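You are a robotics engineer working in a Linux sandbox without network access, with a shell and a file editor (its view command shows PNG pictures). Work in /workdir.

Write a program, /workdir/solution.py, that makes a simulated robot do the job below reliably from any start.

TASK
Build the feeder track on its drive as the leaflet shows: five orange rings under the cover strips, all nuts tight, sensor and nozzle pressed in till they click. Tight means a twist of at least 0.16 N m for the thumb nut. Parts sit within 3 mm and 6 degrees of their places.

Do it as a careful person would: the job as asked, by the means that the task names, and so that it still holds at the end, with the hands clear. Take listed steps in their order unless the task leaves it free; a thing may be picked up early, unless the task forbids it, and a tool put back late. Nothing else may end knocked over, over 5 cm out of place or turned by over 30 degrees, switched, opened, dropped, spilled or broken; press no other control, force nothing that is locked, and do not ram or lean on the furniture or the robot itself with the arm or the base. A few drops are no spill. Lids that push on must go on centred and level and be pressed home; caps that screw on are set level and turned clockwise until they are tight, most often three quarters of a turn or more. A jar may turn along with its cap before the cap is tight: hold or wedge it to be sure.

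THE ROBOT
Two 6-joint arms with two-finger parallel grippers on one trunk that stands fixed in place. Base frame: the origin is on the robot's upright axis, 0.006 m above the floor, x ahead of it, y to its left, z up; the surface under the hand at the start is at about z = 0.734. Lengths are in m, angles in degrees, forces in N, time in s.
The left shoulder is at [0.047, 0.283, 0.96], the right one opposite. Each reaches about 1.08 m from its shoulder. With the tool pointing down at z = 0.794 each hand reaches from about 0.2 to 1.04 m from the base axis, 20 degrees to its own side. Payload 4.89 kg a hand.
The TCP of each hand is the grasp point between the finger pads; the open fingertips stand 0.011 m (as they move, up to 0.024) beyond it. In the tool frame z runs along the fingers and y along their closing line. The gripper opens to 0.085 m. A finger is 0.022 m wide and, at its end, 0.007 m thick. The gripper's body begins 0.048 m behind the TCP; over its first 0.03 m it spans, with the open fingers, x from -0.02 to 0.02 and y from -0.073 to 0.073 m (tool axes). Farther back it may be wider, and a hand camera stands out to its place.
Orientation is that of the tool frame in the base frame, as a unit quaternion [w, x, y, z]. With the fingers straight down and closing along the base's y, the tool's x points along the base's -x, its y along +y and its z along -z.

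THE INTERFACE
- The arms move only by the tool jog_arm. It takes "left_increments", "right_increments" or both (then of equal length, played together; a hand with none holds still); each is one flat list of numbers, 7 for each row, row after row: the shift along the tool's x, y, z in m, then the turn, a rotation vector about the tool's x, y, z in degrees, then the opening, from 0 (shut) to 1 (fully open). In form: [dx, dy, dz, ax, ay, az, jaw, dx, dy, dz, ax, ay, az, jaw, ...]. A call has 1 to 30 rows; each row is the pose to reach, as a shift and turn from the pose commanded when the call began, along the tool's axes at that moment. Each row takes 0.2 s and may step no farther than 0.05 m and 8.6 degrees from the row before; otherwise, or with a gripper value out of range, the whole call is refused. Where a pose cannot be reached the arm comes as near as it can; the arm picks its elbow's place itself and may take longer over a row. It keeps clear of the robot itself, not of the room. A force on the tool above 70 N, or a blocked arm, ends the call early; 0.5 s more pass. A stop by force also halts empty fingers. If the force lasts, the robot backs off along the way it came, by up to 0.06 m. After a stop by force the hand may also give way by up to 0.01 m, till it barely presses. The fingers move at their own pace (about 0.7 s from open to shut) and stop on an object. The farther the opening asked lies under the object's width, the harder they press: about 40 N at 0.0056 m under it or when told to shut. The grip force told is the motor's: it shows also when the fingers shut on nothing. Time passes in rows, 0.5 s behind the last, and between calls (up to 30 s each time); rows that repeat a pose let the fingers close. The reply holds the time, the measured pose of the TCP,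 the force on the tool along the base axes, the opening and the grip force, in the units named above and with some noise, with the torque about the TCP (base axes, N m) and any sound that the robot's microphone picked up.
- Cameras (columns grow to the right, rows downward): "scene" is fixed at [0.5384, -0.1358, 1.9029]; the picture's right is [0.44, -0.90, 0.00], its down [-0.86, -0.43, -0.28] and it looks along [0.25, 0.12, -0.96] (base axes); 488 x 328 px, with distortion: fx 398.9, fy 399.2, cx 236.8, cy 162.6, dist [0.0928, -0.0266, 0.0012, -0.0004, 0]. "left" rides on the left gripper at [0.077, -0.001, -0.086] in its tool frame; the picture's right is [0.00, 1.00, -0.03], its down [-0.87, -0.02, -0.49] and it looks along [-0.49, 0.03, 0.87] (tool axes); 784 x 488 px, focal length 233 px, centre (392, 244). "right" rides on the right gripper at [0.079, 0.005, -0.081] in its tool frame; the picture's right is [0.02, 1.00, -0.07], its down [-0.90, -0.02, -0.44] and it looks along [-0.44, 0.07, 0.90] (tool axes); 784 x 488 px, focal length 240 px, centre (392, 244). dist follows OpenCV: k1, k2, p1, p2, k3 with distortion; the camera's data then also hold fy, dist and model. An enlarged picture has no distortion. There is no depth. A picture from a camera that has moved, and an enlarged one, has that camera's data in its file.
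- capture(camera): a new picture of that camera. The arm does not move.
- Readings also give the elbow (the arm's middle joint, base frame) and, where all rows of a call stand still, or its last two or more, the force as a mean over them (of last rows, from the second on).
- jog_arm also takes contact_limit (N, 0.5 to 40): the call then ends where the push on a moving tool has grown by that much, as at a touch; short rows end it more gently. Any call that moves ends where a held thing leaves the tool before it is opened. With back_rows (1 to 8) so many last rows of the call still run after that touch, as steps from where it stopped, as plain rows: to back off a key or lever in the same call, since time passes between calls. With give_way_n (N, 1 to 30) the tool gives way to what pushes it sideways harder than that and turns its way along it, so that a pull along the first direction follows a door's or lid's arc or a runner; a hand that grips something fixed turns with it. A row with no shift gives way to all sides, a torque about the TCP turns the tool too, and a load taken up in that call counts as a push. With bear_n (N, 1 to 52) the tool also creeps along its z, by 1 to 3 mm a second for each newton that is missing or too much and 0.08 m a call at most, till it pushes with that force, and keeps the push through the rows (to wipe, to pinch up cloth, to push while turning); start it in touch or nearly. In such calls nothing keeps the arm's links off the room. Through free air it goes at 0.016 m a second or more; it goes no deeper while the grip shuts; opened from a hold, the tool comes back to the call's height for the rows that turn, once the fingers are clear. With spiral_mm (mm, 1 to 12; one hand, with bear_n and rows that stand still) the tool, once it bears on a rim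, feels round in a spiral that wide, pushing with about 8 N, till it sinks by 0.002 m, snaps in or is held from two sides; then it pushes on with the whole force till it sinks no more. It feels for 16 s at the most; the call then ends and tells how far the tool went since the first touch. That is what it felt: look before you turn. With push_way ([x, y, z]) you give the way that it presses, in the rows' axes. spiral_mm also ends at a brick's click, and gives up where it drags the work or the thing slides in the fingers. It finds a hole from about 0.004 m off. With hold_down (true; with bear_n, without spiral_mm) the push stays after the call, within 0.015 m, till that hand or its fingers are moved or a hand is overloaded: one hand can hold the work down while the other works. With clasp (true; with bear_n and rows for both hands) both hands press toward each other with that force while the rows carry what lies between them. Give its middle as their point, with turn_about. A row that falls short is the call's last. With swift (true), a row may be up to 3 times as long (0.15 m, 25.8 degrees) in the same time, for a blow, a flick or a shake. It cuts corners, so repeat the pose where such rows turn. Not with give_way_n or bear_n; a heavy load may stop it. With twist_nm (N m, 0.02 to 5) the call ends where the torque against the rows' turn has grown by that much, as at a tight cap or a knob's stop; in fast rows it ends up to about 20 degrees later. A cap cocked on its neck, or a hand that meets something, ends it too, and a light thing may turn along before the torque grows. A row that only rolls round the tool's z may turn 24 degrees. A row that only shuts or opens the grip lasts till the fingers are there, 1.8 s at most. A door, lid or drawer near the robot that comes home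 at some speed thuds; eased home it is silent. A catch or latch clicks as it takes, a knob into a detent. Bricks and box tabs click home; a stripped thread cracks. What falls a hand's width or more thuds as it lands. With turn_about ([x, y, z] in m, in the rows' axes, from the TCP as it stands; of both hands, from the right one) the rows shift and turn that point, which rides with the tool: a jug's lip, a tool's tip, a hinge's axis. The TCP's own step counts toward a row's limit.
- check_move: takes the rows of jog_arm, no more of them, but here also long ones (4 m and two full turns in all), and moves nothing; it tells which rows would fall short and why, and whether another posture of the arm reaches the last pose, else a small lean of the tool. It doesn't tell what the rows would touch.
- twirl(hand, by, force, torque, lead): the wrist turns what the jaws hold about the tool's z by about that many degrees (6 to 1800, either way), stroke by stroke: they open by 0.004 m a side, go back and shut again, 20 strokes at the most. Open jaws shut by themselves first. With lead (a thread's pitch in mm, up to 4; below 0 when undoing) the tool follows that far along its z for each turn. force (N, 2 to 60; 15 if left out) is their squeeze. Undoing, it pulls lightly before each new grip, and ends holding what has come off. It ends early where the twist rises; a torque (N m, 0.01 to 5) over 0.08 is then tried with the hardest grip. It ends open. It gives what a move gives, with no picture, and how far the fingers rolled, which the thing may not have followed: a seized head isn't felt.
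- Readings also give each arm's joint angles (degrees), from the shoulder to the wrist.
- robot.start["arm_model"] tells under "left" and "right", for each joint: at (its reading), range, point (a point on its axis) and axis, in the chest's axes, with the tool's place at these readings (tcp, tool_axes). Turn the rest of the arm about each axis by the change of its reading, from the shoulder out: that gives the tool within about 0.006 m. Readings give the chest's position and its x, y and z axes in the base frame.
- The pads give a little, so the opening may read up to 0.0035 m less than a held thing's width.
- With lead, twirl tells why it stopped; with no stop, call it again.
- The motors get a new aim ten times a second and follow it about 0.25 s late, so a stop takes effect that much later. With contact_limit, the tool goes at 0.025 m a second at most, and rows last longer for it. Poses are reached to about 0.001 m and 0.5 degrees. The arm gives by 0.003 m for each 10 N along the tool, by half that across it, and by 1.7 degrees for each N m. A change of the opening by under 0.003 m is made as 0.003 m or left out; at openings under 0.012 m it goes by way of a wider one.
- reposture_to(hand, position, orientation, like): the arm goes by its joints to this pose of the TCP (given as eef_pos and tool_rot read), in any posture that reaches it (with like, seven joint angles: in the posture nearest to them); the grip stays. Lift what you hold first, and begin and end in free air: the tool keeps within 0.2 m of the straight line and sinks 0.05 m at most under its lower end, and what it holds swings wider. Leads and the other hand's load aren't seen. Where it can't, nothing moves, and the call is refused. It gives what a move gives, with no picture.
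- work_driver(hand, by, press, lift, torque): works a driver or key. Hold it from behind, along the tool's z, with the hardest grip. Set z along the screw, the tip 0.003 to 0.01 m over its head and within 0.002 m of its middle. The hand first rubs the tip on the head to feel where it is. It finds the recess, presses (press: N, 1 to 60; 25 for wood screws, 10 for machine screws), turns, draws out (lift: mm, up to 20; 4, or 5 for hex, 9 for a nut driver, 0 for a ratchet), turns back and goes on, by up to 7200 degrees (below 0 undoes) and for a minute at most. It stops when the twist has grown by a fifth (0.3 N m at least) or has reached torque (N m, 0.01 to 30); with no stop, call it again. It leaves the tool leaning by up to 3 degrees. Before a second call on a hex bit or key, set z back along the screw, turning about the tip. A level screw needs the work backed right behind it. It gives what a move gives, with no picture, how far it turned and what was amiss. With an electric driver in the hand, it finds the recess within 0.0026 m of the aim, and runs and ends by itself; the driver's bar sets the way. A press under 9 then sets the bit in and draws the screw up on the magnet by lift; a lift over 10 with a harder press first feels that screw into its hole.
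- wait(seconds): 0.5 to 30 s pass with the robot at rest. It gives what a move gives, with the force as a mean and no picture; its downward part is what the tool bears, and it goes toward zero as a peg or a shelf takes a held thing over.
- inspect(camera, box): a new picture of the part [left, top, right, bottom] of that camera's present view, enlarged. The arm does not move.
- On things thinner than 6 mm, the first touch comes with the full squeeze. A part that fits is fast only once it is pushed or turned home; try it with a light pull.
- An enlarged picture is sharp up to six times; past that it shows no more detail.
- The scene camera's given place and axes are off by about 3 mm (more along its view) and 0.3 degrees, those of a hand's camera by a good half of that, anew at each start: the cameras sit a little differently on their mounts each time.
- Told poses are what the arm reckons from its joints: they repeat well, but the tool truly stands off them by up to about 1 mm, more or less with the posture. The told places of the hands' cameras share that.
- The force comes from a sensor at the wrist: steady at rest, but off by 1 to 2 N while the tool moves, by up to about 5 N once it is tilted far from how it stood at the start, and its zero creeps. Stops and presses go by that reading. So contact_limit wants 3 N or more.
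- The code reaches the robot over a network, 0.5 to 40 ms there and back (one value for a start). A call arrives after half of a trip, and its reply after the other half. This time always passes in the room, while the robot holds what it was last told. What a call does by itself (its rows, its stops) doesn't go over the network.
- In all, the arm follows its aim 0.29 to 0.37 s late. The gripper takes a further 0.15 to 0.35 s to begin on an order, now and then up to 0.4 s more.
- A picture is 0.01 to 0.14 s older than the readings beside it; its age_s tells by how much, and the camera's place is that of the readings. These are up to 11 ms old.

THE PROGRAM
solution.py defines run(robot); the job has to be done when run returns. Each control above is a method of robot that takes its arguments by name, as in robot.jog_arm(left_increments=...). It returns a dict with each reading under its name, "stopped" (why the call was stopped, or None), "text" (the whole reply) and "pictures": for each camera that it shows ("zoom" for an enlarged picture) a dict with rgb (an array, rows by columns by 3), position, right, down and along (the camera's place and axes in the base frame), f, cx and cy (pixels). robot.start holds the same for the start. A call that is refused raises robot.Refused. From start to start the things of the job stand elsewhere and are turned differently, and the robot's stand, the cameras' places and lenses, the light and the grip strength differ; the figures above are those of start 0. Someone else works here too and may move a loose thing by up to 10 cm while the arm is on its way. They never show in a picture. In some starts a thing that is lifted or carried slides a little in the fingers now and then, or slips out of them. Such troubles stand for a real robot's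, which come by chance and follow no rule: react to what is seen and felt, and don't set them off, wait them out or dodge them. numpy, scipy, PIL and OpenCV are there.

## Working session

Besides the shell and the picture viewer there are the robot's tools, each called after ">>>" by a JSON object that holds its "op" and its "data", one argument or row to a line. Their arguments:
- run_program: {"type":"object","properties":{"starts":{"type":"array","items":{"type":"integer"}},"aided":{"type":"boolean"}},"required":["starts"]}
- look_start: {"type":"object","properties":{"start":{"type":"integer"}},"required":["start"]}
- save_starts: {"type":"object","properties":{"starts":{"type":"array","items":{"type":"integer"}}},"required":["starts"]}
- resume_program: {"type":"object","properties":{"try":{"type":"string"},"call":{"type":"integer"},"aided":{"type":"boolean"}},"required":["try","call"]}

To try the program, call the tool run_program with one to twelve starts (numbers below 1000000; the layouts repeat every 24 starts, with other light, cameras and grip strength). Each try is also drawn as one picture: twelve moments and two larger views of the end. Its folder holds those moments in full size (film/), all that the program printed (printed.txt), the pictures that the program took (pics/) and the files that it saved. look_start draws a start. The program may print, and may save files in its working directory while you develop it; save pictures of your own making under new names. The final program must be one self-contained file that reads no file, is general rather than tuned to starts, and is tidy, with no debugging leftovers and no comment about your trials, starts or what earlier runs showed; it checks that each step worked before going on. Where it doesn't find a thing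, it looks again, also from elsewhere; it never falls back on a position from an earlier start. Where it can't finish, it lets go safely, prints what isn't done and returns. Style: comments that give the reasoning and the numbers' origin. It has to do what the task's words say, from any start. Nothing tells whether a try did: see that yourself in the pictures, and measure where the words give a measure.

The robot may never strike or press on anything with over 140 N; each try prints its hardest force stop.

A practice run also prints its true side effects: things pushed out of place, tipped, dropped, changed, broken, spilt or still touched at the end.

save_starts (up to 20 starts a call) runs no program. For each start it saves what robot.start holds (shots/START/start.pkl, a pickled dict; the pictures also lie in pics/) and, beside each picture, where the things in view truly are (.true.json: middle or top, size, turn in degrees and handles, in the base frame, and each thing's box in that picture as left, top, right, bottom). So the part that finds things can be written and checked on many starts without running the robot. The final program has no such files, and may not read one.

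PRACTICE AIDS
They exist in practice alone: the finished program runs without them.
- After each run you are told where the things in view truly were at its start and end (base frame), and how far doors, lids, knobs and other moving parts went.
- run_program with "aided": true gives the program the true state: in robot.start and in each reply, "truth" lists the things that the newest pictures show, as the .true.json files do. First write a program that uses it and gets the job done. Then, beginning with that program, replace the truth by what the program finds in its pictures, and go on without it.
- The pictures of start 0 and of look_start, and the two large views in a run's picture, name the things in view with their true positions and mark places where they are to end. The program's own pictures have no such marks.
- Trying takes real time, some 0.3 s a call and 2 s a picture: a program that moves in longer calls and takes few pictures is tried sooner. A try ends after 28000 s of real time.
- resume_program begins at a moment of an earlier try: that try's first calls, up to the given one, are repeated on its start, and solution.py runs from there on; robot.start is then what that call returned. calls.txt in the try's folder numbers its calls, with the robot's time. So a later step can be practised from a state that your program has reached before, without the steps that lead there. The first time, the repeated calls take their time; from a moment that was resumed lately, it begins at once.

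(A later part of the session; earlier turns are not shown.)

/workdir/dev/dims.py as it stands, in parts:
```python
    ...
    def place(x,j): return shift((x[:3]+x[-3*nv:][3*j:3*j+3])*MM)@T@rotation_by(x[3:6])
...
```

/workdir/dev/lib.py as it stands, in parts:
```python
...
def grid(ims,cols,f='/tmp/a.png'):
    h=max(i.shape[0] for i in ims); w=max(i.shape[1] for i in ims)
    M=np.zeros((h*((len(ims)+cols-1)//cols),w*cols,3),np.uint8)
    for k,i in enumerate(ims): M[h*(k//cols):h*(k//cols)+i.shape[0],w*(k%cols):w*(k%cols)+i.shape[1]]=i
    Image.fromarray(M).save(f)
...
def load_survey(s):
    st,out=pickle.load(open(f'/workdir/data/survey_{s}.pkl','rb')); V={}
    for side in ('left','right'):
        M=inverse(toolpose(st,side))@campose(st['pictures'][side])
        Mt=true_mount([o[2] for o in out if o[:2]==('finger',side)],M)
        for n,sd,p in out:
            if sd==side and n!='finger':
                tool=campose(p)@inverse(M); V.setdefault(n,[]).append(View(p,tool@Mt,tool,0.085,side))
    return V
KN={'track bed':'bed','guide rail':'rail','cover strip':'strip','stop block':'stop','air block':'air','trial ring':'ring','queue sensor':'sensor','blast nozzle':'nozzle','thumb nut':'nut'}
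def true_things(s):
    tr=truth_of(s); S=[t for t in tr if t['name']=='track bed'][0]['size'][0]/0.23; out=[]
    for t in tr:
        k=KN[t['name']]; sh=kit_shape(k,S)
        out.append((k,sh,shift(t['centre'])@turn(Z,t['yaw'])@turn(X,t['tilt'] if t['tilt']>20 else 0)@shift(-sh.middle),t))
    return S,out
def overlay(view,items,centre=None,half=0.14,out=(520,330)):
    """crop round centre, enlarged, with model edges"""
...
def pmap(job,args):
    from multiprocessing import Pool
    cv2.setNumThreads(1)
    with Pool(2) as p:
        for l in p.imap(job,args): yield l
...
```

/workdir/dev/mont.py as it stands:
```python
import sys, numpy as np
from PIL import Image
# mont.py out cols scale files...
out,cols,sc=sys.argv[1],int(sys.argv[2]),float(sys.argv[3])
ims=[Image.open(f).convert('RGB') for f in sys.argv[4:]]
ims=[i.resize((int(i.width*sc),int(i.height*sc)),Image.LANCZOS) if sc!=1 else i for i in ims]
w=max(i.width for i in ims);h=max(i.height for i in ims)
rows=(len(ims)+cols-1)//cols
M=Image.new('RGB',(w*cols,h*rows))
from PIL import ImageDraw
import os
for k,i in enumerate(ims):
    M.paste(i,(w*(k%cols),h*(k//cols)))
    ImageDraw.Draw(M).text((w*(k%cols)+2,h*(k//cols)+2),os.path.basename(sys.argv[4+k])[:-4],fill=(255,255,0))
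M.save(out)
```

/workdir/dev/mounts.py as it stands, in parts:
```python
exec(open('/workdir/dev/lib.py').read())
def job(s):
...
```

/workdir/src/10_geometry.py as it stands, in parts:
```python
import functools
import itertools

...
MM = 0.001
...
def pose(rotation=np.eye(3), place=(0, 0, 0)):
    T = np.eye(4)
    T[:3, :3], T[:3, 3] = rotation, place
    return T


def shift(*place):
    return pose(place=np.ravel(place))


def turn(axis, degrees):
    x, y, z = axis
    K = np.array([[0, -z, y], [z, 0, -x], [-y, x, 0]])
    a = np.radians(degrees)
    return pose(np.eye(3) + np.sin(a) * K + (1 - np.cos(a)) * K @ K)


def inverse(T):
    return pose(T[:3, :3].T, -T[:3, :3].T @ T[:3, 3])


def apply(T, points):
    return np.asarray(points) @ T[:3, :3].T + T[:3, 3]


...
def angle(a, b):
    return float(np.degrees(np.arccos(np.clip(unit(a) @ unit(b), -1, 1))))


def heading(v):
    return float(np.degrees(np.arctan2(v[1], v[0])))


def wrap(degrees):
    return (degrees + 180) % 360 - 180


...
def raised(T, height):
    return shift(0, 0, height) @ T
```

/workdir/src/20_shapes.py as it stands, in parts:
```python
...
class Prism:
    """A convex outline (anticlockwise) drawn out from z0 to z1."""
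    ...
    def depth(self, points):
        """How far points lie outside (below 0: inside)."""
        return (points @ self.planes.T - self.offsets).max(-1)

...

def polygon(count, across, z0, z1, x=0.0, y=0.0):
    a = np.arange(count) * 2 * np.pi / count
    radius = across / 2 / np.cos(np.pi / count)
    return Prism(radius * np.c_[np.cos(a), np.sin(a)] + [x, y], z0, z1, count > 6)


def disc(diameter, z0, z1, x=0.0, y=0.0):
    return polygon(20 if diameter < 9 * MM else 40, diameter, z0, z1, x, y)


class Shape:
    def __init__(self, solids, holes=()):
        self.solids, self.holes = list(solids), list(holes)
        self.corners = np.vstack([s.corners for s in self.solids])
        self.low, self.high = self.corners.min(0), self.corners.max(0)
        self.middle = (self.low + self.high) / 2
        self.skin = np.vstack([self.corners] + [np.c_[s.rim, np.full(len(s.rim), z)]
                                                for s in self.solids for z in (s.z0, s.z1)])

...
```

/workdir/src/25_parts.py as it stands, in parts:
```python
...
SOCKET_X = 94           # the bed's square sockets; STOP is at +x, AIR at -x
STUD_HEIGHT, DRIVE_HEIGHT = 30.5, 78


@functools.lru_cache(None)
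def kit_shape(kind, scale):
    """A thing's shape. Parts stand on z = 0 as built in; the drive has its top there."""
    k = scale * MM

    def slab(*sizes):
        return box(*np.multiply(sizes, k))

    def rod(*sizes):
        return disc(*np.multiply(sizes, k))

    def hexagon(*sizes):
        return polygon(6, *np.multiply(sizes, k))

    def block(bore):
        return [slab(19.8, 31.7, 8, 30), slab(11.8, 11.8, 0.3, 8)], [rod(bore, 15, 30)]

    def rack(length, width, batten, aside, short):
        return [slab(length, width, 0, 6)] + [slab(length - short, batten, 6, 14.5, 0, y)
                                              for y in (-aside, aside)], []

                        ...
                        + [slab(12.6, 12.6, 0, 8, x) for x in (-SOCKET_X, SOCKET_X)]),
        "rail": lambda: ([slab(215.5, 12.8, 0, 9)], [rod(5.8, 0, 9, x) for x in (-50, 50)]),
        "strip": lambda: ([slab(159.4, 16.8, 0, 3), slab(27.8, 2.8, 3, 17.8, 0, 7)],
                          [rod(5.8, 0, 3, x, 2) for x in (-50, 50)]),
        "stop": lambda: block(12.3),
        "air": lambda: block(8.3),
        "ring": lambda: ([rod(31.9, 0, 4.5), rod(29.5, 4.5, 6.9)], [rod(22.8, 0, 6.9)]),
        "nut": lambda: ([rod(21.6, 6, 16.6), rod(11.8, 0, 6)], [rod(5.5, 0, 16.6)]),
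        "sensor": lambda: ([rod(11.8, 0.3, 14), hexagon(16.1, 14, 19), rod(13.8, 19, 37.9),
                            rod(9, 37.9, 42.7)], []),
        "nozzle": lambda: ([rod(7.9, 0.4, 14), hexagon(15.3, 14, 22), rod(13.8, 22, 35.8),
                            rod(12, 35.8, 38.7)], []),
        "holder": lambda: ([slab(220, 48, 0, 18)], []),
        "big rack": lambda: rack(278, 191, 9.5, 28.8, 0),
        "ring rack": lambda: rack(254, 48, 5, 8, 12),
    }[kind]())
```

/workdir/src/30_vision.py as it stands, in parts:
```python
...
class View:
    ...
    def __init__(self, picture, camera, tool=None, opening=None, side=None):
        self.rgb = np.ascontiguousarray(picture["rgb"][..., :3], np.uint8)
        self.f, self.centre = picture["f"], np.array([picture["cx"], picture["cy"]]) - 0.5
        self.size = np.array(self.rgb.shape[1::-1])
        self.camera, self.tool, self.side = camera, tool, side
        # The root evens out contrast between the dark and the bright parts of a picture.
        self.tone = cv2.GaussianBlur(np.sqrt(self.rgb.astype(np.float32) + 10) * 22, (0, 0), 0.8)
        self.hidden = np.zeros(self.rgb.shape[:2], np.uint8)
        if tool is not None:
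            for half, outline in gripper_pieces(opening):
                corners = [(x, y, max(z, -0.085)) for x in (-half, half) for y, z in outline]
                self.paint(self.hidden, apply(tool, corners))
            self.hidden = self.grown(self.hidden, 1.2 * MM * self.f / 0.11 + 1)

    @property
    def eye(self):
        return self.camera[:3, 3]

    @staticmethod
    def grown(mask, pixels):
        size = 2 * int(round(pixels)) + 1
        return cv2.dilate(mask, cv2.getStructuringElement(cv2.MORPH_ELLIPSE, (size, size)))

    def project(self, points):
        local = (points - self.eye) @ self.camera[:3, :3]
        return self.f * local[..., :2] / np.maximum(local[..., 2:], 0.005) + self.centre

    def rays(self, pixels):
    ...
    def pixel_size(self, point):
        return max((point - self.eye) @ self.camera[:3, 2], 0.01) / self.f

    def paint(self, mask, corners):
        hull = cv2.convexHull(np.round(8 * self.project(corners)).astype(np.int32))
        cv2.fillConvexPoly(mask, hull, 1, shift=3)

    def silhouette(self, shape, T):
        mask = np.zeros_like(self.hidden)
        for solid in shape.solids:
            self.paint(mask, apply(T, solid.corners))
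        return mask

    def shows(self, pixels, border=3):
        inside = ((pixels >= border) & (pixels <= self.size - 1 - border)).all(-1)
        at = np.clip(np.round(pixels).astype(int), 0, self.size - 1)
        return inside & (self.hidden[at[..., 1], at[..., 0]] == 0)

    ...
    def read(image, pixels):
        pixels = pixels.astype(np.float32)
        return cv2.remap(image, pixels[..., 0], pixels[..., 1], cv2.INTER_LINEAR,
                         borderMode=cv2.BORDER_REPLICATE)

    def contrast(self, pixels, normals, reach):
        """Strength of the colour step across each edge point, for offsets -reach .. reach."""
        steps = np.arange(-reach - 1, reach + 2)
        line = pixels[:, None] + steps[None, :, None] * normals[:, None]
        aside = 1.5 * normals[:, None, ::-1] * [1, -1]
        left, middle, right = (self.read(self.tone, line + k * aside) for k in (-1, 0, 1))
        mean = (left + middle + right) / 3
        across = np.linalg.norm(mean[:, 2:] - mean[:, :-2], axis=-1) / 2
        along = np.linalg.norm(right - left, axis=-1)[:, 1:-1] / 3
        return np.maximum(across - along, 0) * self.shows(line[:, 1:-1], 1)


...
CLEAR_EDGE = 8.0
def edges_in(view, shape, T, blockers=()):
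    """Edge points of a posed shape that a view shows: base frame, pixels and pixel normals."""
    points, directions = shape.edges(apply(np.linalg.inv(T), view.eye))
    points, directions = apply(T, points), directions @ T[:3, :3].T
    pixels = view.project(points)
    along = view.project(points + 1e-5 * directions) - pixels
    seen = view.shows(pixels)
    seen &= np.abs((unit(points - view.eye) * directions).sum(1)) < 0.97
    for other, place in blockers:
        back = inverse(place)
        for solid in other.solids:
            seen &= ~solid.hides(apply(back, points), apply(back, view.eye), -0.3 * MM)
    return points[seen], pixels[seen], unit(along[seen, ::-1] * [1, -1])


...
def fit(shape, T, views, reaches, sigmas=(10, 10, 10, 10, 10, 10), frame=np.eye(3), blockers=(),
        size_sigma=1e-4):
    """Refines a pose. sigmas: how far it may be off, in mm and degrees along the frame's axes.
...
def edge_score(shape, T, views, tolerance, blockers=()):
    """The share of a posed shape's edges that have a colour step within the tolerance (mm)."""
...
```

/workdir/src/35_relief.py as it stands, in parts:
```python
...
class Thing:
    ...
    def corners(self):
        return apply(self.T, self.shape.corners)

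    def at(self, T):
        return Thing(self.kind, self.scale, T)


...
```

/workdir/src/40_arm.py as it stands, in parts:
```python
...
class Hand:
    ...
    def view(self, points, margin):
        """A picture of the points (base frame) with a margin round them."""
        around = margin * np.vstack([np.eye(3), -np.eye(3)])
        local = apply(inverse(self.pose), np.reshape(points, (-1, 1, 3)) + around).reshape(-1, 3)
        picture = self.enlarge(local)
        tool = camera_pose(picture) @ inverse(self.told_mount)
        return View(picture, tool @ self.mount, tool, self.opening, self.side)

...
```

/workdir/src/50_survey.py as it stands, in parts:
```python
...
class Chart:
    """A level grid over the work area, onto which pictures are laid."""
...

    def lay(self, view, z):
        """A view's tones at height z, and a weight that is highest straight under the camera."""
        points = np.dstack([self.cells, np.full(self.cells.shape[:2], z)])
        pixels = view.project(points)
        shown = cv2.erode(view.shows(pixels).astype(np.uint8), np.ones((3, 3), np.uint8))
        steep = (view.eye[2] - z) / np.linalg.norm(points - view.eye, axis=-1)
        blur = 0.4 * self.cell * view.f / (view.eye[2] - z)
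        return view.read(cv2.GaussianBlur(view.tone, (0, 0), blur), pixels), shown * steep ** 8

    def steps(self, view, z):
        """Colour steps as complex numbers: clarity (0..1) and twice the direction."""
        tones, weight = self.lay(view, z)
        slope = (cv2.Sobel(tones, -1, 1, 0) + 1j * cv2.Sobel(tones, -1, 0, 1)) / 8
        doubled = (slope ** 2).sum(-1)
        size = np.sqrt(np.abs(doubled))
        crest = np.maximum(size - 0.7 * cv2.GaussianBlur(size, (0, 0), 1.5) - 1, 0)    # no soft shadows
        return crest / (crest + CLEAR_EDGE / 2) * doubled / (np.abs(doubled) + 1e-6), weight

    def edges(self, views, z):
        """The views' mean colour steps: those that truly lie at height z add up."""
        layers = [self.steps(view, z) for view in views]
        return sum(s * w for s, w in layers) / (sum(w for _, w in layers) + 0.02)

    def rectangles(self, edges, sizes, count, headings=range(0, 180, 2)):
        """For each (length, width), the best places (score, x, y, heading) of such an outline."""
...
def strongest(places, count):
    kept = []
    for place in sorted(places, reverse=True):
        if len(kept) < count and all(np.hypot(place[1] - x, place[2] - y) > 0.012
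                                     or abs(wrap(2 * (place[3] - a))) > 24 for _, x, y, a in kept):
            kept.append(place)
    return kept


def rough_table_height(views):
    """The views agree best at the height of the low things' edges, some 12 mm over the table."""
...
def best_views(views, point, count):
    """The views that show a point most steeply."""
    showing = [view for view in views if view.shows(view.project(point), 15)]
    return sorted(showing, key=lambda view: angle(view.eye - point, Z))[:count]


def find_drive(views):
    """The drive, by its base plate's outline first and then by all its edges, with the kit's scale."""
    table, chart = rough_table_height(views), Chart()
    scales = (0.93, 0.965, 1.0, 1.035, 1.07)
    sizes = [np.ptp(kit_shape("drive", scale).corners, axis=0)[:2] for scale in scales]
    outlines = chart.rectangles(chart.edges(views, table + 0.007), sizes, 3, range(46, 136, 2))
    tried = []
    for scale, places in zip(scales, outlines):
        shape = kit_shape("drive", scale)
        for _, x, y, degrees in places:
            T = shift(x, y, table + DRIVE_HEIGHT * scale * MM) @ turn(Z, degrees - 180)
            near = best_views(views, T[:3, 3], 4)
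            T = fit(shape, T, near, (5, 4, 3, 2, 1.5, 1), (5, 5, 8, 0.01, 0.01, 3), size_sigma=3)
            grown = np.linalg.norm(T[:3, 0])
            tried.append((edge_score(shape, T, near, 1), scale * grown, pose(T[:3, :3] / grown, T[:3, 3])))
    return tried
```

```bash
cd /workdir && python3 - <<'E'
p='/workdir/src/25_parts.py'; s=open(p).read()
s=s.replace('''STUD_HEIGHT, DRIVE_HEIGHT = 30.5, 78
''','''STUD_HEIGHT, DRIVE_HEIGHT = 30.5, 78

# For each kind: how many there are, its colour, after how many degrees round z it looks the same
# (0: round), and the ways it can lie, as turns about x or y away from upright.
Kind = collections.namedtuple("Kind", "count colour period lies")
BLOCK_LIES = [(X, 0), (Y, 90), (X, 90), (X, 39), (X, 180)]
KINDS = {
    "big rack": Kind(1, "wood", 180, [(X, 0)]),
    "ring rack": Kind(1, "wood", 180, [(X, 0)]),
    "bed": Kind(1, "grey", 180, [(X, 0)]),
    "holder": Kind(1, "grey", 180, [(X, 0), (X, 90)]),
    "rail": Kind(2, "green", 180, [(X, 0), (X, 90)]),
    "strip": Kind(2, "grey", 360, [(X, 0), (X, 133), (X, -90)]),
    "stop": Kind(1, "red", 180, BLOCK_LIES),
    "air": Kind(1, "blue", 180, BLOCK_LIES),
    "ring": Kind(5, "orange", 0, [(X, 0), (X, 180)]),
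    "nut": Kind(4, "brass", 0, [(X, 0), (X, 180), (X, 90), (X, 51)]),
    "nozzle": Kind(1, "brass", 0, [(X, 93), (X, 75), (X, 0), (X, 180)]),
    "sensor": Kind(1, "dark", 0, [(X, 93.5), (X, 81), (X, 0), (X, 180)]),
}
''')
s=s.replace('''        "ring rack": lambda: rack(254, 48, 5, 8, 12),
''','''        "ring rack": lambda: rack(254, 48, 5, 8, 12),
        # The leaflet leans back at 62 degrees from its foot at y = 0: steps that enclose it.
        "leaflet": lambda: ([slab(470, 320 - 20 * n, 0, 20 * n + 25, 0, 155) for n in range(15)], []),
''')
open(p,'w').write(s)
p='/workdir/src/10_geometry.py'; s=open(p).read()
s=s.replace('import functools\n','import collections\nimport functools\n')
open(p,'w').write(s)
p='/workdir/src/20_shapes.py'; s=open(p).read()
s=s.replace("""        self.skin =""","""        volumes = [cv2.contourArea(np.float32(s.outline)) * (s.z1 - s.z0) for s in self.solids]
        self.centroid = np.average([s.corners.mean(0) for s in self.solids], 0, volumes)
        self.skin =""")
open(p,'w').write(s)
p='/workdir/src/30_vision.py'; s=open(p).read()
s=s.replace('''    @staticmethod
    def grown(''','''    def colours(self, grey):
        """Sorts the pixels by colour (0..1), given how this camera shows the grey table."""
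        balanced = cv2.GaussianBlur(self.rgb.astype(np.float32), (0, 0), 1) / np.float32(grey)
        hue, saturation, value = cv2.split(cv2.cvtColor(balanced, cv2.COLOR_RGB2HSV))
        hue = (hue + 60) % 360 - 60

        def band(values, *corners):
            return np.interp(values, corners, [0, 1, 1, 0][:len(corners)]).astype(np.float32)

        self.maps = {"red": band(hue, -30, -18, 9, 16) * band(saturation, 0.25, 0.45),
                     "orange": band(hue, 8, 16, 32, 40) * band(saturation, 0.35, 0.75),
                     "wood": band(hue, 10, 18, 40, 50) * band(saturation, 0.12, 0.28),
                     "brass": band(hue, 29, 38, 60, 72) * band(saturation + (hue - 38) / 50, 0.3, 0.6)
                     * band(saturation, 0.1, 0.22),
                     "green": band(hue, 120, 140, 175, 190) * band(saturation, 0.12, 0.28),
                     "blue": band(hue, 190, 205, 235, 250) * band(saturation, 0.25, 0.45),
                     "grey": 1 - band(saturation, 0.15, 0.3),
                     "dark": (1 - band(saturation, 0.25, 0.45)) * (1 - band(value, 0.5, 0.95))}

    @staticmethod
    def grown(''')
open(p,'w').write(s)
p='/workdir/src/50_survey.py'; s=open(p).read()
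s=s[:s.index('def find_drive')]
s=s.replace('''    def lay(self, view, z):
        """A view's tones at height z,''','''    def lay(self, view, image, z):
        """An image of a view at height z,''').replace("cv2.GaussianBlur(view.tone, (0, 0), blur)","cv2.GaussianBlur(image, (0, 0), blur)").replace("self.lay(view, z)","self.lay(view, view.tone, z)")
s=s.replace('''        layers = [self.steps(view, z) for view in views]
        return sum(s * w for s, w in layers) / (sum(w for _, w in layers) + 0.02)
''','''        return self.mean([self.steps(view, z) for view in views])

    @staticmethod
    def mean(layers):
        return sum(s * w for s, w in layers) / (sum(w for _, w in layers) + 0.02)

    def patches(self, views, z, colour, radius, hole):
        """Places (score, x, y, heading) of round patches of a colour that stand out from their ground."""
        shade = np.float32(self.mean([self.lay(view, view.maps[colour], z) for view in views]))
        n = int(1.6 * radius / self.cell)
        r = np.hypot(*np.mgrid[-n:n + 1, -n:n + 1]) * self.cell
        patch = (r <= radius) & (r >= hole)
        ground = (r <= 1.6 * radius) & ~patch
        score = cv2.filter2D(shade, -1, patch / patch.sum() - ground / ground.sum())
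        peaks = (score > 0.1) & (score == cv2.dilate(score, np.ones((7, 7), np.uint8)))
        return [(s, x, y, 0) for s, (x, y) in zip(score[peaks], self.cells[peaks])]
''')
s+='''def likeness(thing, views, tolerance, others=()):
    """How well a thing matches the pictures (0..1), by its edges and its colour."""
    masks = [(view.silhouette(thing.shape, thing.T) > view.hidden, view) for view in views]
    shades = np.concatenate([view.maps[KINDS[thing.kind].colour][mask] for mask, view in masks])
    share = shades.sum() / (len(shades) + 1) / (0.3 if thing.kind == "ring" else 0.5)
    return edge_score(thing.shape, thing.T, views, tolerance, others) * min(share, 1)


def ways_to_lie(kind, scale, place, headings, floors):
    """The thing in each way it can lie, over a place."""
    shape, period = kit_shape(kind, scale), KINDS[kind].period
    for axis, degrees in KINDS[kind].lies:
        alike = period if degrees % 180 == 0 else 360
        for yaw, floor in itertools.product({h % alike if alike else 0 for h in headings}, floors):
            R = turn(Z, yaw) @ turn(axis, degrees)
            x, y, _ = apply(R, shape.centroid)
            lowest = apply(R, shape.corners)[:, 2].min()
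            yield (degrees, yaw), Thing(kind, scale, shift(place[0] - x, place[1] - y, floor - lowest) @ R)


def resized(thing, views, reaches, sigmas, size_sigma):
    """The thing with its pose and its size fitted."""
    T = fit(thing.shape, thing.T, views, reaches, sigmas, size_sigma=size_sigma)
    grown = np.linalg.norm(T[:3, 0])
    return Thing(thing.kind, round(thing.scale * grown, 4), pose(T[:3, :3] / grown, T[:3, 3]))


def recognise(guesses, views, tries, others=(), tolerance=1.0):
    """Fits the most promising guesses; gives the best with its likeness."""
    ranked = sorted(guesses, key=lambda g: -edge_score(g[1].shape, g[1].T, views, 2.5))
    fitted = []
    for _, guess in ranked[:tries]:
        reaches = (4, 3, 2, 1.5, tolerance, tolerance)
        if "rack" in guess.kind:
            guess = resized(guess, views, reaches, (5, 5, 0.3, 0.01, 0.01, 3), 3)
        else:
            guess = guess.at(fit(guess.shape, guess.T, views, reaches, (5, 5, 3, 2, 2, 15), blockers=others))
        fitted.append((likeness(guess, views, tolerance, others), guess))
    return max(fitted, key=lambda pair: pair[0])


def overlap(a, b):
    """Whether two things would fill the same room."""
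    def inside(a, b):
        core = a.shape.centroid + 0.6 * (a.shape.skin - a.shape.centroid)
        points = apply(inverse(b.T) @ a.T, core)
        return np.mean(np.min([s.depth(points) for s in b.shape.solids], 0) < 0.5 * MM)
    return max(inside(a, b), inside(b, a)) > 0.25


def find_drive(views):
    """The drive, by its base plate's outline first and then by all its edges and its size."""
    table, chart = rough_table_height(views), Chart()
    sizes = [np.ptp(kit_shape("drive", scale).corners, axis=0)[:2] for scale in SCALES]
    outlines = chart.rectangles(chart.edges(views, table + 0.007), sizes, 3, range(46, 136, 2))
    tried = []
    for scale, places in zip(SCALES, outlines):
        for _, x, y, degrees in places:
            T = shift(x, y, table + DRIVE_HEIGHT * scale * MM) @ turn(Z, degrees - 180)
            near = best_views(views, T[:3, 3], 4)
            drive = resized(Thing("drive", scale, T), near, (5, 4, 3, 2, 1.5, 1), (5, 5, 8, 0.01, 0.01, 3), 3)
            tried.append((edge_score(drive.shape, drive.T, near, 1), drive))
    return max(tried, key=lambda pair: pair[0])


SCALES = (0.93, 0.965, 1.0, 1.035, 1.07)


def seeds(kind, scale, views, chart, floors):
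    """Places (score, x, y, heading, scale) where a thing of this kind may lie, the likeliest first."""
    found = []
    scales = SCALES if "rack" in kind else [scale]
    slabs = [kit_shape(kind, s).solids[0] for s in scales]
    sizes = [np.ptp(slab.outline, axis=0) for slab in slabs]
    for floor in floors:
        if sizes[0][0] > 0.1:
            outlines = chart.rectangles(chart.edges(views, floor + slabs[0].z1), sizes, 10)
            found += [(*place, s) for s, places in zip(scales, outlines) for place in places]
        else:
            radius, hole, z = {"ring": (16, 11, 5), "stop": (14, 0, 22), "air": (14, 0, 22),
                               "nut": (11, 0, 13)}.get(kind, (9, 0, 8)) * np.array(scale * MM)
            found += [(*place, scale) for place in
                      chart.patches(views, floor + z, KINDS[kind].colour, radius, hole)]
    return strongest(found, 10 + 3 * KINDS[kind].count)


def find_things(kind, count, scale, views, chart, floors, known):
    """The best matches of a kind, with their likeness, that keep clear of the known things."""
    matches = []
    is_long = np.ptp(kit_shape(kind, scale).corners[:, 0]) > 0.1
    for _, x, y, degrees, size in seeds(kind, scale, views, chart, floors):
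        near = best_views(views, np.array([x, y, floors[0]]), 3)
        headings = [degrees, degrees + 180] if is_long else range(0, 360, 20)
        if near:
            matches.append(recognise(ways_to_lie(kind, size, (x, y), headings, floors), near, 3))
    chosen = []
    for score, thing in sorted(matches, key=lambda pair: -pair[0]):
        if not any(overlap(thing, other) for other in known + [t for _, t in chosen]):
            chosen.append((score, thing))
    return chosen[:count]
'''
s=s.replace("> 24 for _, x, y, a in kept)","> 24 for _, x, y, a, *_ in kept)")
open(p,'w').write(s)
p='/workdir/src/30_vision.py'; s=open(p).read()
s=s.replace("""    for other, place in blockers:
        back = inverse(place)
        for solid in other.solids:""","""    for other in blockers:
        back = inverse(other.T)
        for solid in other.shape.solids:""")
open(p,'w').write(s)
p='/workdir/dev/lib.py'; s=open(p).read()
s=s.replace("""0.085,side))
    return V""","""0.085,side))
        vs=[v for v in V['survey'] if v.side==side]
        grey=np.median(np.vstack([v.rgb[100:400:4,200:600:4].reshape(-1,3) for v in vs]),0)
        for v in vs: v.colours(grey)
    return V""")
open(p,'w').write(s)
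E
cat > dev/det.py <<'E'
exec(open('/workdir/dev/lib.py').read())
def job(s):
    V=load_survey(s)['survey']; S,tr=true_things(s)
    sc,drive=find_drive(V); table=drive.corners[:,2].min(); known=[drive,Thing('drive body',drive.scale,drive.T)]
    txt=f'== {s}'; ch=Chart()
    for kind,K in KINDS.items():
        t0=time.time()
        floors=table+np.array([0] if kind in('big rack','ring rack','holder') else [0,0.007,0.0145])
        r=find_things(kind,K.count+1,drive.scale,V,ch,floors,[k for k in known if 'rack' not in k.kind or 'rack' in kind]); known+=[t for _,t in r[:K.count]]
        txt+=f'\n{kind} {time.time()-t0:.0f}s:'
        for n,(sc,t) in enumerate(r):
            d=[(np.linalg.norm(apply(T,sh.middle)-t.middle)*1000,angle(T[:3,2],t.T[:3,2])) for k,sh,T,_ in tr if k==kind]
            txt+=(' |' if n==K.count else '')+f' {sc:.2f}'+(f'({min(d)[0]:.0f},{min(d)[1]:.0f})' if d and n<K.count else '')
    return txt
for l in pmap(job,eval(sys.argv[1])): print(l)
E
time python3 dev/det.py "[24,32]"
```

```text
== 24
big rack 4s: 0.63 | 0.04
ring rack 4s: 0.70 | 0.01
bed 7s: 0.96(2,0) | 0.45
holder 3s: 0.88 | 0.25
rail 7s: 0.93(2,0) 0.92(2,1) | 0.11
strip 8s: 0.88(2,1) 0.86(1,0) | 0.60
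stop 3s: 0.53(2,89) | 0.20
air 2s: 0.92(2,2) | 0.22
ring 3s: 0.94(1,1) 0.94(1,1) 0.94(0,178) 0.93(1,1) 0.92(0,1) | 0.45
nut 5s: 0.94(1,0) 0.94(79,1) 0.94(1,1) 0.94(160,0) | 0.59
nozzle 6s: 0.71(520,87) | 0.54
sensor 5s: 0.47(323,56) | 0.45
== 32
big rack 5s: 0.59 | 0.05
ring rack 4s: 0.75 | 0.00
bed 7s: 0.95(2,0) | 0.31
holder 2s: 0.90 | 0.37
rail 6s: 0.90(2,1) 0.72(3,2) | 0.14
strip 7s: 0.83(1,93) 0.60(443,134) | 0.58
stop 4s: 0.60(11,37) | 0.17
air 3s: 0.85(1,1) | 0.16
ring 2s: 0.95(2,2) 0.95(2,1) 0.94(1,2) 0.94(2,1) 0.92(1,2) | 0.43
nut 7s: 0.94(2,1) 0.94(76,0) 0.94(155,1) 0.93(0,1) | 0.60
nozzle 8s: 0.70(1,2) | 0.38
sensor 6s: 0.44(776,106) | 0.42
real	1m11.546s
user	2m12.410s
sys	0m1.849s
```

```bash
cd /workdir && cat > /tmp/v.py <<'E'
exec(open('/workdir/dev/lib.py').read())
def job(s):
    V=load_survey(s)['survey']; S,tr=true_things(s); ims=[]; txt=str(s)
    for k,sh,T,t in tr:
        if k in('sensor','nozzle','stop'):
            near=best_views(V,T[:3,3],3); th=Thing(k,S,fit(sh,T,near,(3,2,1,1),(5,5,3,2,2,15)))
            txt+=f' {k} {edge_score(sh,th.T,near,1):.2f} {likeness(th,near,1):.2f}'
            v=near[0]; ims.append(overlay(v,[(sh,th.T)],th.middle,0.032,(220,190)))
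            rgb=v.rgb; v.rgb=np.repeat((255*v.maps[KINDS[k].colour]).astype(np.uint8)[...,None],3,2); ims.append(overlay(v,[],th.middle,0.032,(220,190))); v.rgb=rgb
    return txt,ims
R=list(pmap(job,[24,25,26,32,34]))
for r in R: print(r[0])
grid(sum([r[1] for r in R],[]),6)
E
python3 /tmp/v.py
```

```text
24 nozzle 0.74 0.74 sensor 0.77 0.77 stop 0.90 0.90
25 nozzle 0.76 0.76 sensor 0.76 0.76 stop 0.94 0.94
26 nozzle 0.76 0.72 sensor 0.84 0.84 stop 0.93 0.93
32 nozzle 0.76 0.76 sensor 0.72 0.72 stop 0.84 0.84
34 nozzle 0.76 0.76 sensor 0.76 0.76 stop 0.94 0.94
```

View /tmp/a.png

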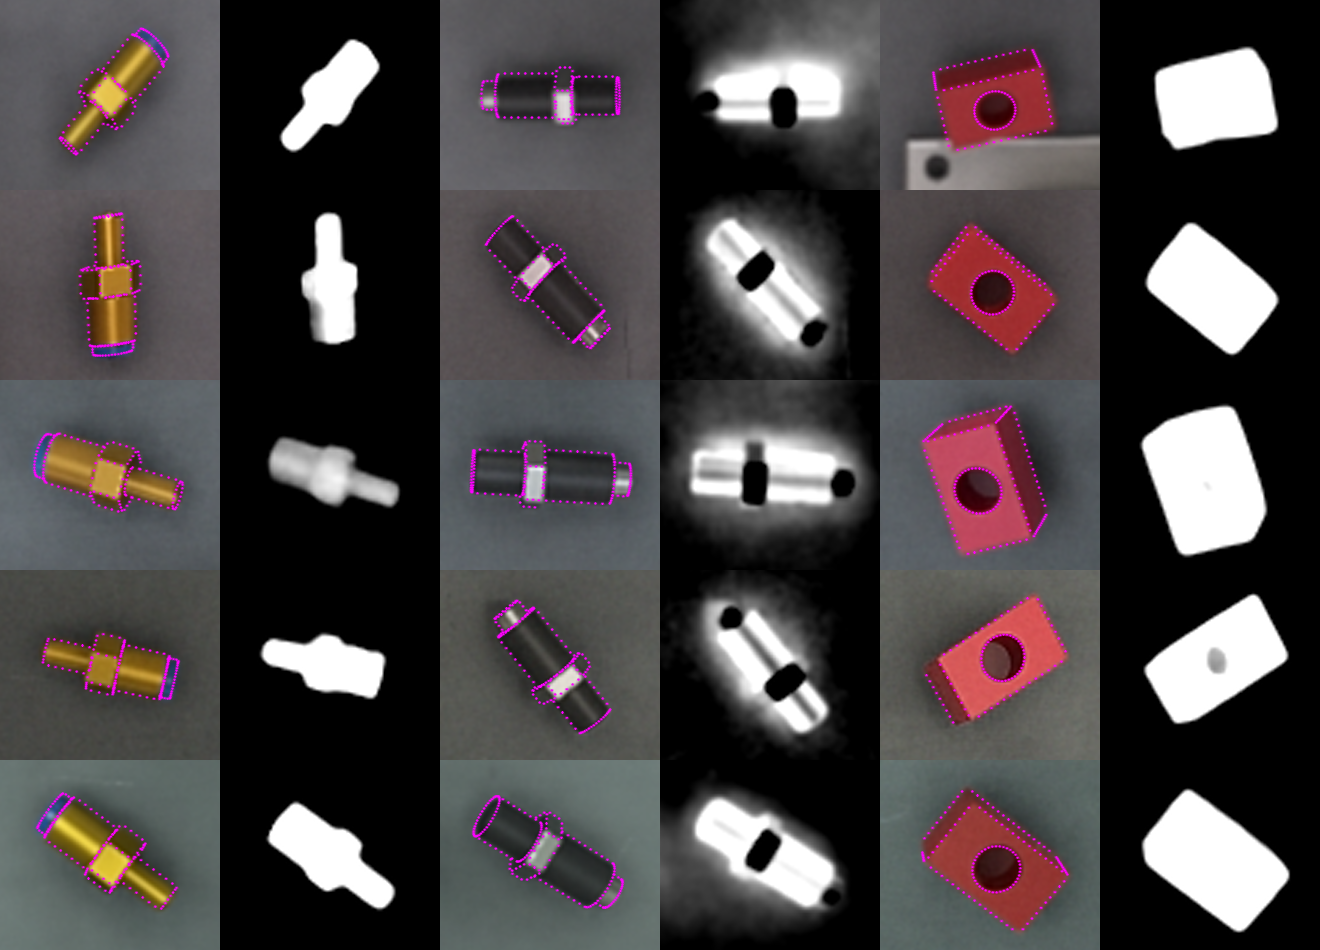

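```bash
cd /workdir && cat > src/50_survey.py <<'E'


# ----------------------------------------------------------------------------------------------
# Finding things. Pictures laid onto a level chart give likely places; there each way a thing can
# lie is tried against the pictures' edges, and the best is fitted.
# ----------------------------------------------------------------------------------------------

SCALES = (0.93, 0.965, 1.0, 1.035, 1.07)


def colour_steps(tones):
    """Colour steps as complex numbers: their clarity (0..1) and twice their direction."""
    doubled = np.square((cv2.Sobel(tones, -1, 1, 0) + 1j * cv2.Sobel(tones, -1, 0, 1)) / 8).sum(-1)
    size = np.sqrt(np.abs(doubled))
    crest = np.maximum(size - 0.7 * cv2.GaussianBlur(size, (0, 0), 1.5) - 1, 0)     # no soft shadows
    return crest / (crest + CLEAR_EDGE / 2) * doubled / (np.abs(doubled) + 1e-6)


def steps_toward(steps, degrees):
    turned = steps * np.exp(-2j * np.radians(degrees))
    return np.float32(np.maximum(turned.real - 0.7 * np.abs(turned.imag), 0))


def strongest(places, count):
    """The best of (score, x, y, heading, ...) without their near twins."""
    kept = []
    for place in sorted(places, reverse=True):
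        if len(kept) < count and all(np.hypot(place[1] - x, place[2] - y) > 0.012
                                     or abs(wrap(2 * (place[3] - a))) > 24 for _, x, y, a, *_ in kept):
            kept.append(place)
    return kept


class Chart:
    """A level grid over the work area, onto which pictures are laid."""

    def __init__(self, low=(0.40, -0.90), high=(1.25, 0.90), cell=2 * MM):
        self.low, self.cell = np.array(low), cell
        self.cells = np.stack(np.meshgrid(*map(np.arange, low, high, [cell] * 2)), -1).astype(np.float32)

    def mean(self, views, z, image_of, treat=lambda laid: laid):
        """The views' mean at height z; what lies straight under a camera counts most."""
        points = np.dstack([self.cells, np.full(self.cells.shape[:2], z)])
        total, weights = 0, 0.02
        for view in views:
            pixels, height = view.project(points), view.eye[2] - z
            blurred = cv2.GaussianBlur(image_of(view), (0, 0), 0.4 * self.cell * view.f / height)
            weight = (height ** 2 / np.square(points - view.eye).sum(-1)) ** 4
            weight *= cv2.erode(np.uint8(view.shows(pixels)), None)
            total, weights = total + weight * treat(view.read(blurred, pixels)), weights + weight
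        return total / weights

    def edges(self, views, z):
        """Colour steps that truly lie at height z add up; others fade."""
        return self.mean(views, z, lambda view: view.tone, colour_steps)

    def shade(self, views, z, colour):
        return np.float32(self.mean(views, z, lambda view: view.maps[colour]))

    def patches(self, shade, radius, hole):
        """Places (score, x, y, heading) of round patches that stand out from their ground."""
        n = int(1.6 * radius / self.cell)
        r = np.hypot(*np.mgrid[-n:n + 1, -n:n + 1]) * self.cell
        patch = (r <= radius) & (r >= hole)
        ground = (r <= 1.6 * radius) & ~patch
        score = cv2.filter2D(shade, -1, patch / patch.sum() - ground / ground.sum())
        peaks = (score > 0.1) & (score == cv2.dilate(score, np.ones((7, 7), np.uint8)))
        return [(s, x, y, 0) for s, (x, y) in zip(score[peaks], self.cells[peaks])]

    def scan(self, edges, shade, headings, rate):
        """Places (score, x, y, heading) where rate(edges along, edges across, shade) is highest."""
        places = []
        rows, columns = edges.shape
        for degrees in headings:
            R = turn(Z, -degrees)[:2, :2]
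            corners = np.array([[0, 0], [columns, 0], [0, rows], [columns, rows]]) @ R.T
            images = steps_toward(edges, degrees + 90), steps_toward(edges, degrees), shade
            score = rate(*(cv2.warpAffine(image, np.c_[R, -corners.min(0)], np.int32(np.ptp(corners, axis=0)))
                           for image in images))
            for _ in range(3):
                _, best, _, at = cv2.minMaxLoc(score)
                cv2.circle(score, at, 6, 0, -1)
                places.append((best, *(self.low + self.cell * (at + corners.min(0)) @ R), degrees))
        return places

    def rectangles(self, edges, shade, length, width, headings=range(0, 180, 2)):
        a, b = round(length / self.cell / 2), round(width / self.cell / 2)

        def rate(along, across, inside):
            sides = cv2.dilate(cv2.blur(along, (2 * a + 1, 1)), np.ones((2, 1), np.uint8)) + 0.02
            ends = cv2.dilate(cv2.blur(across, (1, 2 * b - 1)), np.ones((1, 3), np.uint8)) + 0.1
            return (np.roll(sides, b, 0) * np.roll(sides, -b, 0) * np.roll(ends, a, 1)
                    * np.roll(ends, -a, 1) * cv2.blur(inside, (2 * a - 1, 2 * b - 1)) ** 2)

        return self.scan(edges, shade, headings, rate)

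    def border(self, edges, shade, length, headings):
        """The pose of the best straight edge that has the shade on its left (+y) and not on its right."""
        n = round(length / self.cell)

        def rate(along, _, inside):
            band = cv2.blur(inside, (n, 15))
            return cv2.blur(along, (n, 1)) * np.roll(band, -8, 0) * (1.2 - np.roll(band, 8, 0))

        _, x, y, degrees = max(self.scan(edges, shade, headings, rate))
        return shift(x, y, 0) @ turn(Z, degrees)


def best_views(views, point, count):
    """The views that show a point most steeply."""
    showing = [view for view in views if view.shows(view.project(point), 15)]
    return sorted(showing, key=lambda view: angle(view.eye - point, Z))[:count]


def resized(thing, views, reaches, sigmas, size_sigma):
    """The thing with its pose and its size fitted."""
    T = fit(thing.shape, thing.T, views, reaches, sigmas, size_sigma=size_sigma)
    grown = np.linalg.norm(T[:3, 0])
    return Thing(thing.kind, round(thing.scale * grown, 4), pose(T[:3, :3] / grown, T[:3, 3]))


def find_drive(views):
    """The drive and its edge score: by its base plate's outline first, then by all its edges."""
    # The views agree best at the height of the low things' edges, some 10 mm over the table.
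    coarse, chart = Chart(cell=4 * MM), Chart()
    z = max(np.arange(0.69, 0.81, 0.005), key=lambda z: np.square(abs(coarse.edges(views, z))).sum())
    table = z - 0.010
    edges, grey = chart.edges(views, z - 0.003), chart.shade(views, z, "grey")
    tried = []
    for scale in SCALES:
        outlines = chart.rectangles(edges, grey, *kit_shape("drive", scale).size[:2], range(-134, -45, 2))
        for _, x, y, degrees in strongest(outlines, 3):
            drive = Thing("drive", scale, shift(x, y, table + DRIVE_HEIGHT * scale * MM) @ turn(Z, degrees))
            near = best_views(views, drive.middle, 6)
            drive = resized(drive, near, (5, 4, 3, 2, 1.5, 1), (5, 5, 8, 0.01, 0.01, 3), 3)
            tried.append((edge_score(drive.shape, drive.T, near, 1), drive))
    return max(tried, key=lambda pair: pair[0])


def likeness(thing, views, tolerance, others=()):
    """How well a thing matches the pictures (0..1), by its edges and its colour."""
    shades = np.concatenate([view.maps[KINDS[thing.kind].colour][view.silhouette(thing) > view.hidden]
                             for view in views])
    share = shades.sum() / (len(shades) + 1) / (0.25 if thing.kind == "ring" else 0.45)
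    return edge_score(thing.shape, thing.T, views, tolerance, others) * min(share, 1)


def resting(kind, scale, rotation, place):
    """A thing turned so, with its centroid over the place and its lowest point at that height."""
    shape = kit_shape(kind, scale)
    foot = [*apply(rotation, shape.centroid)[:2], apply(rotation, shape.corners)[:, 2].min()]
    return Thing(kind, scale, shift(np.subtract(place, foot)) @ rotation)


def ways_to_lie(kind, scale, place, headings):
    for axis, degrees in KINDS[kind].lies:
        alike = KINDS[kind].period if degrees % 180 == 0 else 360
        for yaw in sorted({h % alike if alike else 0 for h in headings}):
            yield resting(kind, scale, turn(Z, yaw) @ turn(axis, degrees), place)


def recognise(guesses, views, spread, rises, others=(), tolerance=1.0):
    """Shifts each guess to where it suits the pictures, fits the best few; gives (likeness, thing).

    The guesses are shifted by up to spread (mm) sideways and by each of rises (mm) upward."""
    guesses = list(guesses)
    steps = np.arange(-spread, spread + 0.1, 1.5)
    offsets = np.array(list(itertools.product(steps, steps, rises))) * MM
    ranked = []
    for guess in guesses:
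        found, count = np.zeros(len(offsets)), 5
        for view in views:
            points, _, normals = (a[::3] for a in edges_in(view, guess.shape, guess.T, others))
            found += view.rough_steps(points + offsets[:, None], normals, guesses[0].middle).sum(1)
            count += len(points)
        ranked.append((found.max() / count, guess.at(shift(offsets[found.argmax()]) @ guess.T)))
    fitted, reaches = [], (3, 2, 1.5, 1, tolerance, tolerance)
    for _, guess in sorted(ranked, key=lambda pair: -pair[0])[:4]:
        if "rack" in guess.kind:
            guess = resized(guess, views, (5, 4) + reaches, (5, 5, 0.3, 0.01, 0.01, 3), 3)
        else:
            guess = guess.at(fit(guess.shape, guess.T, views, reaches, (5, 5, 3, 2, 2, 15), blockers=others))
        fitted.append((likeness(guess, views, tolerance, others), guess))
    return max(fitted, key=lambda pair: pair[0])


def overlap(a, b):
    """Whether two things would fill the same room."""
    def inside(a, b):
        core = a.shape.centroid + 0.6 * (a.shape.skin - a.shape.centroid)
        points = apply(inverse(b.T) @ a.T, core)
        return np.mean(np.min([solid.depth(points) for solid in b.shape.solids], 0) < 0.5 * MM)
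    return max(inside(a, b), inside(b, a)) > 0.25


def likely_places(kind, scale, views, chart, floors, allowed):
    """Places (score, x, y, heading, floor, scale) where a thing of this kind may lie."""
    places, colour = [], KINDS[kind].colour
    for floor in floors:
        if kit_shape(kind, scale).is_long:
            z = floor + kit_shape(kind, scale).solids[0].z1
            edges, shade = chart.edges(views, z), chart.shade(views, z, colour) * allowed
            for size in SCALES if "rack" in kind else [scale]:      # the racks are no part of the kit
                found = chart.rectangles(edges, shade, *kit_shape(kind, size).size[:2])
                places += [(*place, floor, size) for place in found]
        else:
            radius, hole, z = np.array(scale * MM) * {"ring": (16, 11, 5), "nut": (11, 0, 13), "air": (14, 0, 22),
                                                      "stop": (14, 0, 22)}.get(kind, (9, 0, 8))
            found = chart.patches(chart.shade(views, floor + z, colour) * allowed, radius, hole)
            places += [(*place, floor, scale) for place in found]
    return strongest(places, 8 + 3 * KINDS[kind].count)


def find_things(kind, scale, views, chart, floors, allowed, known):
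    """The matches of a kind as (likeness, thing), best first, that keep clear of the known things."""
    matches = []
    tall = [thing for thing in known if "drive" in thing.kind]
    for _, x, y, degrees, floor, size in likely_places(kind, scale, views, chart, floors, allowed):
        place = np.array([x, y, floor])
        near = best_views(views, place, 3)
        is_long = kit_shape(kind, scale).is_long
        guesses = ways_to_lie(kind, size, place, [degrees, degrees + 180] if is_long else range(0, 360, 15))
        if near:
            hiding = [thing for thing in tall if np.linalg.norm(thing.middle - place) < 0.16]
            matches.append(recognise(guesses, near, 3 if is_long else 12, (-6, -3, 0, 3, 6), hiding))
    chosen = []
    for score, thing in sorted(matches, key=lambda pair: -pair[0]):
        if not any(overlap(thing, other) for other in known + [t for _, t in chosen]):
            chosen.append((score, thing))
    return chosen
E
python3 - <<'E'
p='/workdir/src/30_vision.py'; s=open(p).read()
s=s.replace('''    def silhouette(self, shape, T):
        mask = np.zeros_like(self.hidden)
        for solid in shape.solids:
            self.paint(mask, apply(T, solid.corners))''','''    def silhouette(self, thing):
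        mask = np.zeros_like(self.hidden)
        for solid in thing.shape.solids:
            self.paint(mask, apply(thing.T, solid.corners))''')
s=s.replace('''    def contrast(self,''','''    def rough_steps(self, points, normals, near):
        """Clarity of the colour steps within about a millimetre of edge points, for quick searches."""
        shrink = int(np.ceil(0.6 * MM / self.pixel_size(near)))
        if shrink not in self.step_maps:
            steps = colour_steps(cv2.blur(self.tone, (shrink, shrink))[::shrink, ::shrink])
            self.step_maps[shrink] = np.array([cv2.blur(cv2.dilate(steps_toward(steps, degrees), None), (3, 3))
                                               for degrees in range(0, 180, 15)])
        ways = np.round(np.degrees(np.arctan2(normals[:, 1], normals[:, 0])) / 15).astype(int) % 12
        at = (np.clip(self.project(points) + shrink / 2, 0, self.size - 1) / shrink).astype(int)
        return self.step_maps[shrink][ways, at[..., 1], at[..., 0]]

    def contrast(self,''')
s=s.replace("        self.hidden = np.zeros(self.rgb.shape[:2], np.uint8)\n","        self.hidden, self.step_maps = np.zeros(self.rgb.shape[:2], np.uint8), {}\n")
s=s.replace('''                     "dark":''','''                     "pale": (1 - band(saturation, 0.2, 0.35)) * band(value, 1.1, 1.35),
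                     "dark":''').replace("band(value, 0.5, 0.95)","band(value, 0.45, 0.85)")
open(p,'w').write(s)
p='/workdir/src/20_shapes.py'; s=open(p).read()
s=s.replace("        self.middle = (self.low + self.high) / 2\n","        self.middle, self.size = (self.low + self.high) / 2, self.high - self.low\n        self.is_long = self.size[0] > 0.1\n")
s=s[:s.index("def polygon(")]+'''def disc(diameter, z0, z1, x=0.0, y=0.0):
    count = 20 if diameter < 9 * MM else 40
    a = np.arange(count) * 2 * np.pi / count
    radius = diameter / 2 / np.cos(np.pi / count)
    return Prism(radius * np.c_[np.cos(a), np.sin(a)] + [x, y], z0, z1, is_round=True)


'''+s[s.index("class Shape"):]
open(p,'w').write(s)
p='/workdir/src/25_parts.py'; s=open(p).read()
s=s.replace('''    def hexagon(*sizes):
        return polygon(6, *np.multiply(sizes, k))

''','').replace("hexagon(16.1,","rod(17.8,").replace("hexagon(15.3,","rod(17,")
open(p,'w').write(s)
E
cat > dev/det.py <<'E'
exec(open('/workdir/dev/lib.py').read())
def job(s):
    t0=time.time()
    V=load_survey(s)['survey']; S,tr=true_things(s)
    sc,drive=find_drive(V); table=drive.corners[:,2].min(); known=[drive,Thing('drive body',drive.scale,drive.T)]
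    txt=f'== {s}'; ch=Chart(); yaw=heading(drive.T[:3,0]); E=ch.edges(V,table)
    cells=np.dstack([ch.cells,np.full(E.shape,table)]); loc=apply(inverse(drive.T),cells)
    foot=ch.border(E,ch.shade(V,table,'pale')*(loc[...,1]>0.06),0.452,yaw+np.arange(-25,25,0.5)); leaflet=Thing('leaflet',1,raised(foot,table))
    front=ch.border(E*(loc[...,1]<-0.1),np.full(E.shape,0.5,np.float32),0.8,yaw+np.arange(-25,25,0.25))
    l=apply(inverse(leaflet.T),cells)
    allowed=(apply(inverse(front),cells)[...,1]>-0.05)&(abs(loc[...,0])<0.65)&~((l[...,1]>0)&(abs(l[...,0])<0.24))
    for kind,K in KINDS.items():
        floors=table+np.array([0] if kind in('big rack','ring rack','holder') else [0,0.007,0.0145])
        r=find_things(kind,drive.scale,V,ch,floors,allowed,[k for k in known if 'rack' not in k.kind or 'rack' in kind])[:K.count+1]; known+=[t for _,t in r[:K.count]]
        txt+=f' {kind[:2]+kind[-1]} {min([a for a,_ in r[:K.count]]+[1]):.2f}/{max([a for a,_ in r[K.count:]]+[0]):.2f}'.replace('0.','.')
        for k,sh,T,_ in tr:
            if k==kind:
                d=min([(np.linalg.norm(apply(T,sh.middle)-t.middle)*1000,angle(T[:3,2],t.T[:3,2])) for _,t in r[:K.count]]+[(999,0)])
                if d[0]>5 or d[1]>12: txt+=f'[{d[0]:.0f},{d[1]:.0f}]'
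    im=np.stack([ch.mean(V,table+0.01,lambda v:np.ascontiguousarray(v.rgb[...,c])) for c in range(3)],-1).astype(np.uint8)
    for t in known+[leaflet]:
        for so in t.shape.solids[:3]: cv2.polylines(im,[cv2.convexHull(np.int32((apply(t.T,so.corners)[:,:2]-ch.low)/ch.cell+.5))],True,(255,0,255),1)
    cv2.polylines(im,[np.int32((apply(front,[[-.7,0,0],[.7,0,0]])[:,:2]-ch.low)/ch.cell)],False,(0,255,0),1)
    pickle.dump((table,front,[(t.kind,t.scale,t.T) for t in known+[leaflet]]),open(f'data/things_{s}.pkl','wb'))
    Image.fromarray(np.ascontiguousarray(im.transpose(1,0,2)[::-1,::-1][30:-30,60:-60])).save(f'/tmp/det_{s}.png')
    return txt+f' {time.time()-t0:.0f}s'
for l in pmap(job,eval(sys.argv[1])): print(l,flush=True)
E
time python3 dev/det.py "range(24,36)"
```

```text
== 24 bik .63/.40 rik .70/.30 bed .93/.35 hor .90/.42 ral .92/.68 stp .86/.58 stp .91/.00 air .93/.00 rig .92/.52[1,179][0,179] nut .94/.59 noe .69/.20 ser .73/.38 106s
== 25 bik .61/.00 rik .68/.00 bed .97/.75 hor .92/.53 ral .93/.38 stp .88/.59 stp .94/.00 air .92/.00 rig .93/.68[1,178][1,178][1,179] nut .90/.59 noe .71/.00 ser .77/.61 101s
== 26 bik .54/.00 rik .73/.23 bed .92/.34 hor .90/.40 ral .90/.75 stp .86/.78[326,0] stp .93/.00 air .93/.00 rig .95/.66 nut .91/.66 noe .73/.43 ser .82/.42 106s
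== 27 bik .37/.23 rik .70/.47 bed .98/.44 hor .86/.53 ral .96/.69 stp .47/.44[164,0] stp .90/.00 air 1.00/.00[999,0] rig .95/.56[1,176] nut .62/.00[272,91] noe 1.00/.00[999,0] ser .73/.30 102s
== 28 bik .51/.00 rik .77/.38 bed .97/.74 hor .96/.40 ral .93/.32 stp .85/.61 stp .94/.00 air .89/.00 rig .93/.70[1,178] nut .91/.62 noe .81/.41 ser .72/.47 106s
== 29 bik .64/.00 rik .70/.00 bed .96/.37 hor .93/.60 ral .94/.28 stp .91/.72 stp .95/.00 air .93/.00 rig .94/.51[1,178] nut .93/.66 noe .80/.00 ser .74/.58 106s
== 30 bik .71/.00 rik .72/.29 bed .96/.73 hor .90/.46 ral .92/.63 stp .83/.65 stp .90/.00 air .73/.00[9,180] rig .94/.78 nut .85/.61 noe .72/.65 ser .76/.34 113s
== 31 bik .64/.00 rik .73/.20 bed .97/.54 hor .92/.39 ral .93/.38 stp .87/.85 stp .92/.00 air .92/.00 rig .93/.49[2,178][2,178] nut .92/.65 noe .71/.49 ser .78/.51 106s
== 32 bik .60/.36 rik .75/.31 bed .95/.35 hor .92/.41 ral .90/.51 stp .56/.53[245,133][1,94] stp .84/.00 air .85/.00 rig .93/.63 nut .93/.65 noe .66/.00 ser .76/.31 108s
== 33 bik .51/.45 rik .68/.36 bed .95/.72 hor .87/.41 ral .90/.37 stp .88/.61 stp .92/.00 air .91/.00 rig .94/.59[1,178][1,178][1,176] nut .93/.64 noe .71/.23 ser .72/.58 124s
Still running in the background as job /tmp/bash_jobs.1000/b34aae46d73e (pid 2598).
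```

```bash
cd /workdir && sleep 70; cat /tmp/bash_jobs.1000/b34aae46d73e/stdout | tail -2; python3 dev/mont.py /tmp/a.png 2 1 /tmp/det_{26,27,31,32,30,34}.png
```

```text
== 34 bik .58/.40 rik .73/.28 bed .97/.76 hor .91/.47 ral .88/.53 stp .87/.67 stp .94/.00 air .91/.00 rig .94/.46 nut .93/.62 noe .75/.00 ser .75/.52 100s
== 35 bik .53/.00 rik .73/.27 bed .94/.34 hor .90/.49 ral .94/.41 stp .90/.53 stp .94/.00 air .91/.00 rig .93/.42[2,178][2,178][2,177][2,180] nut .91/.60 noe .70/.00 ser .71/.48 95s
```

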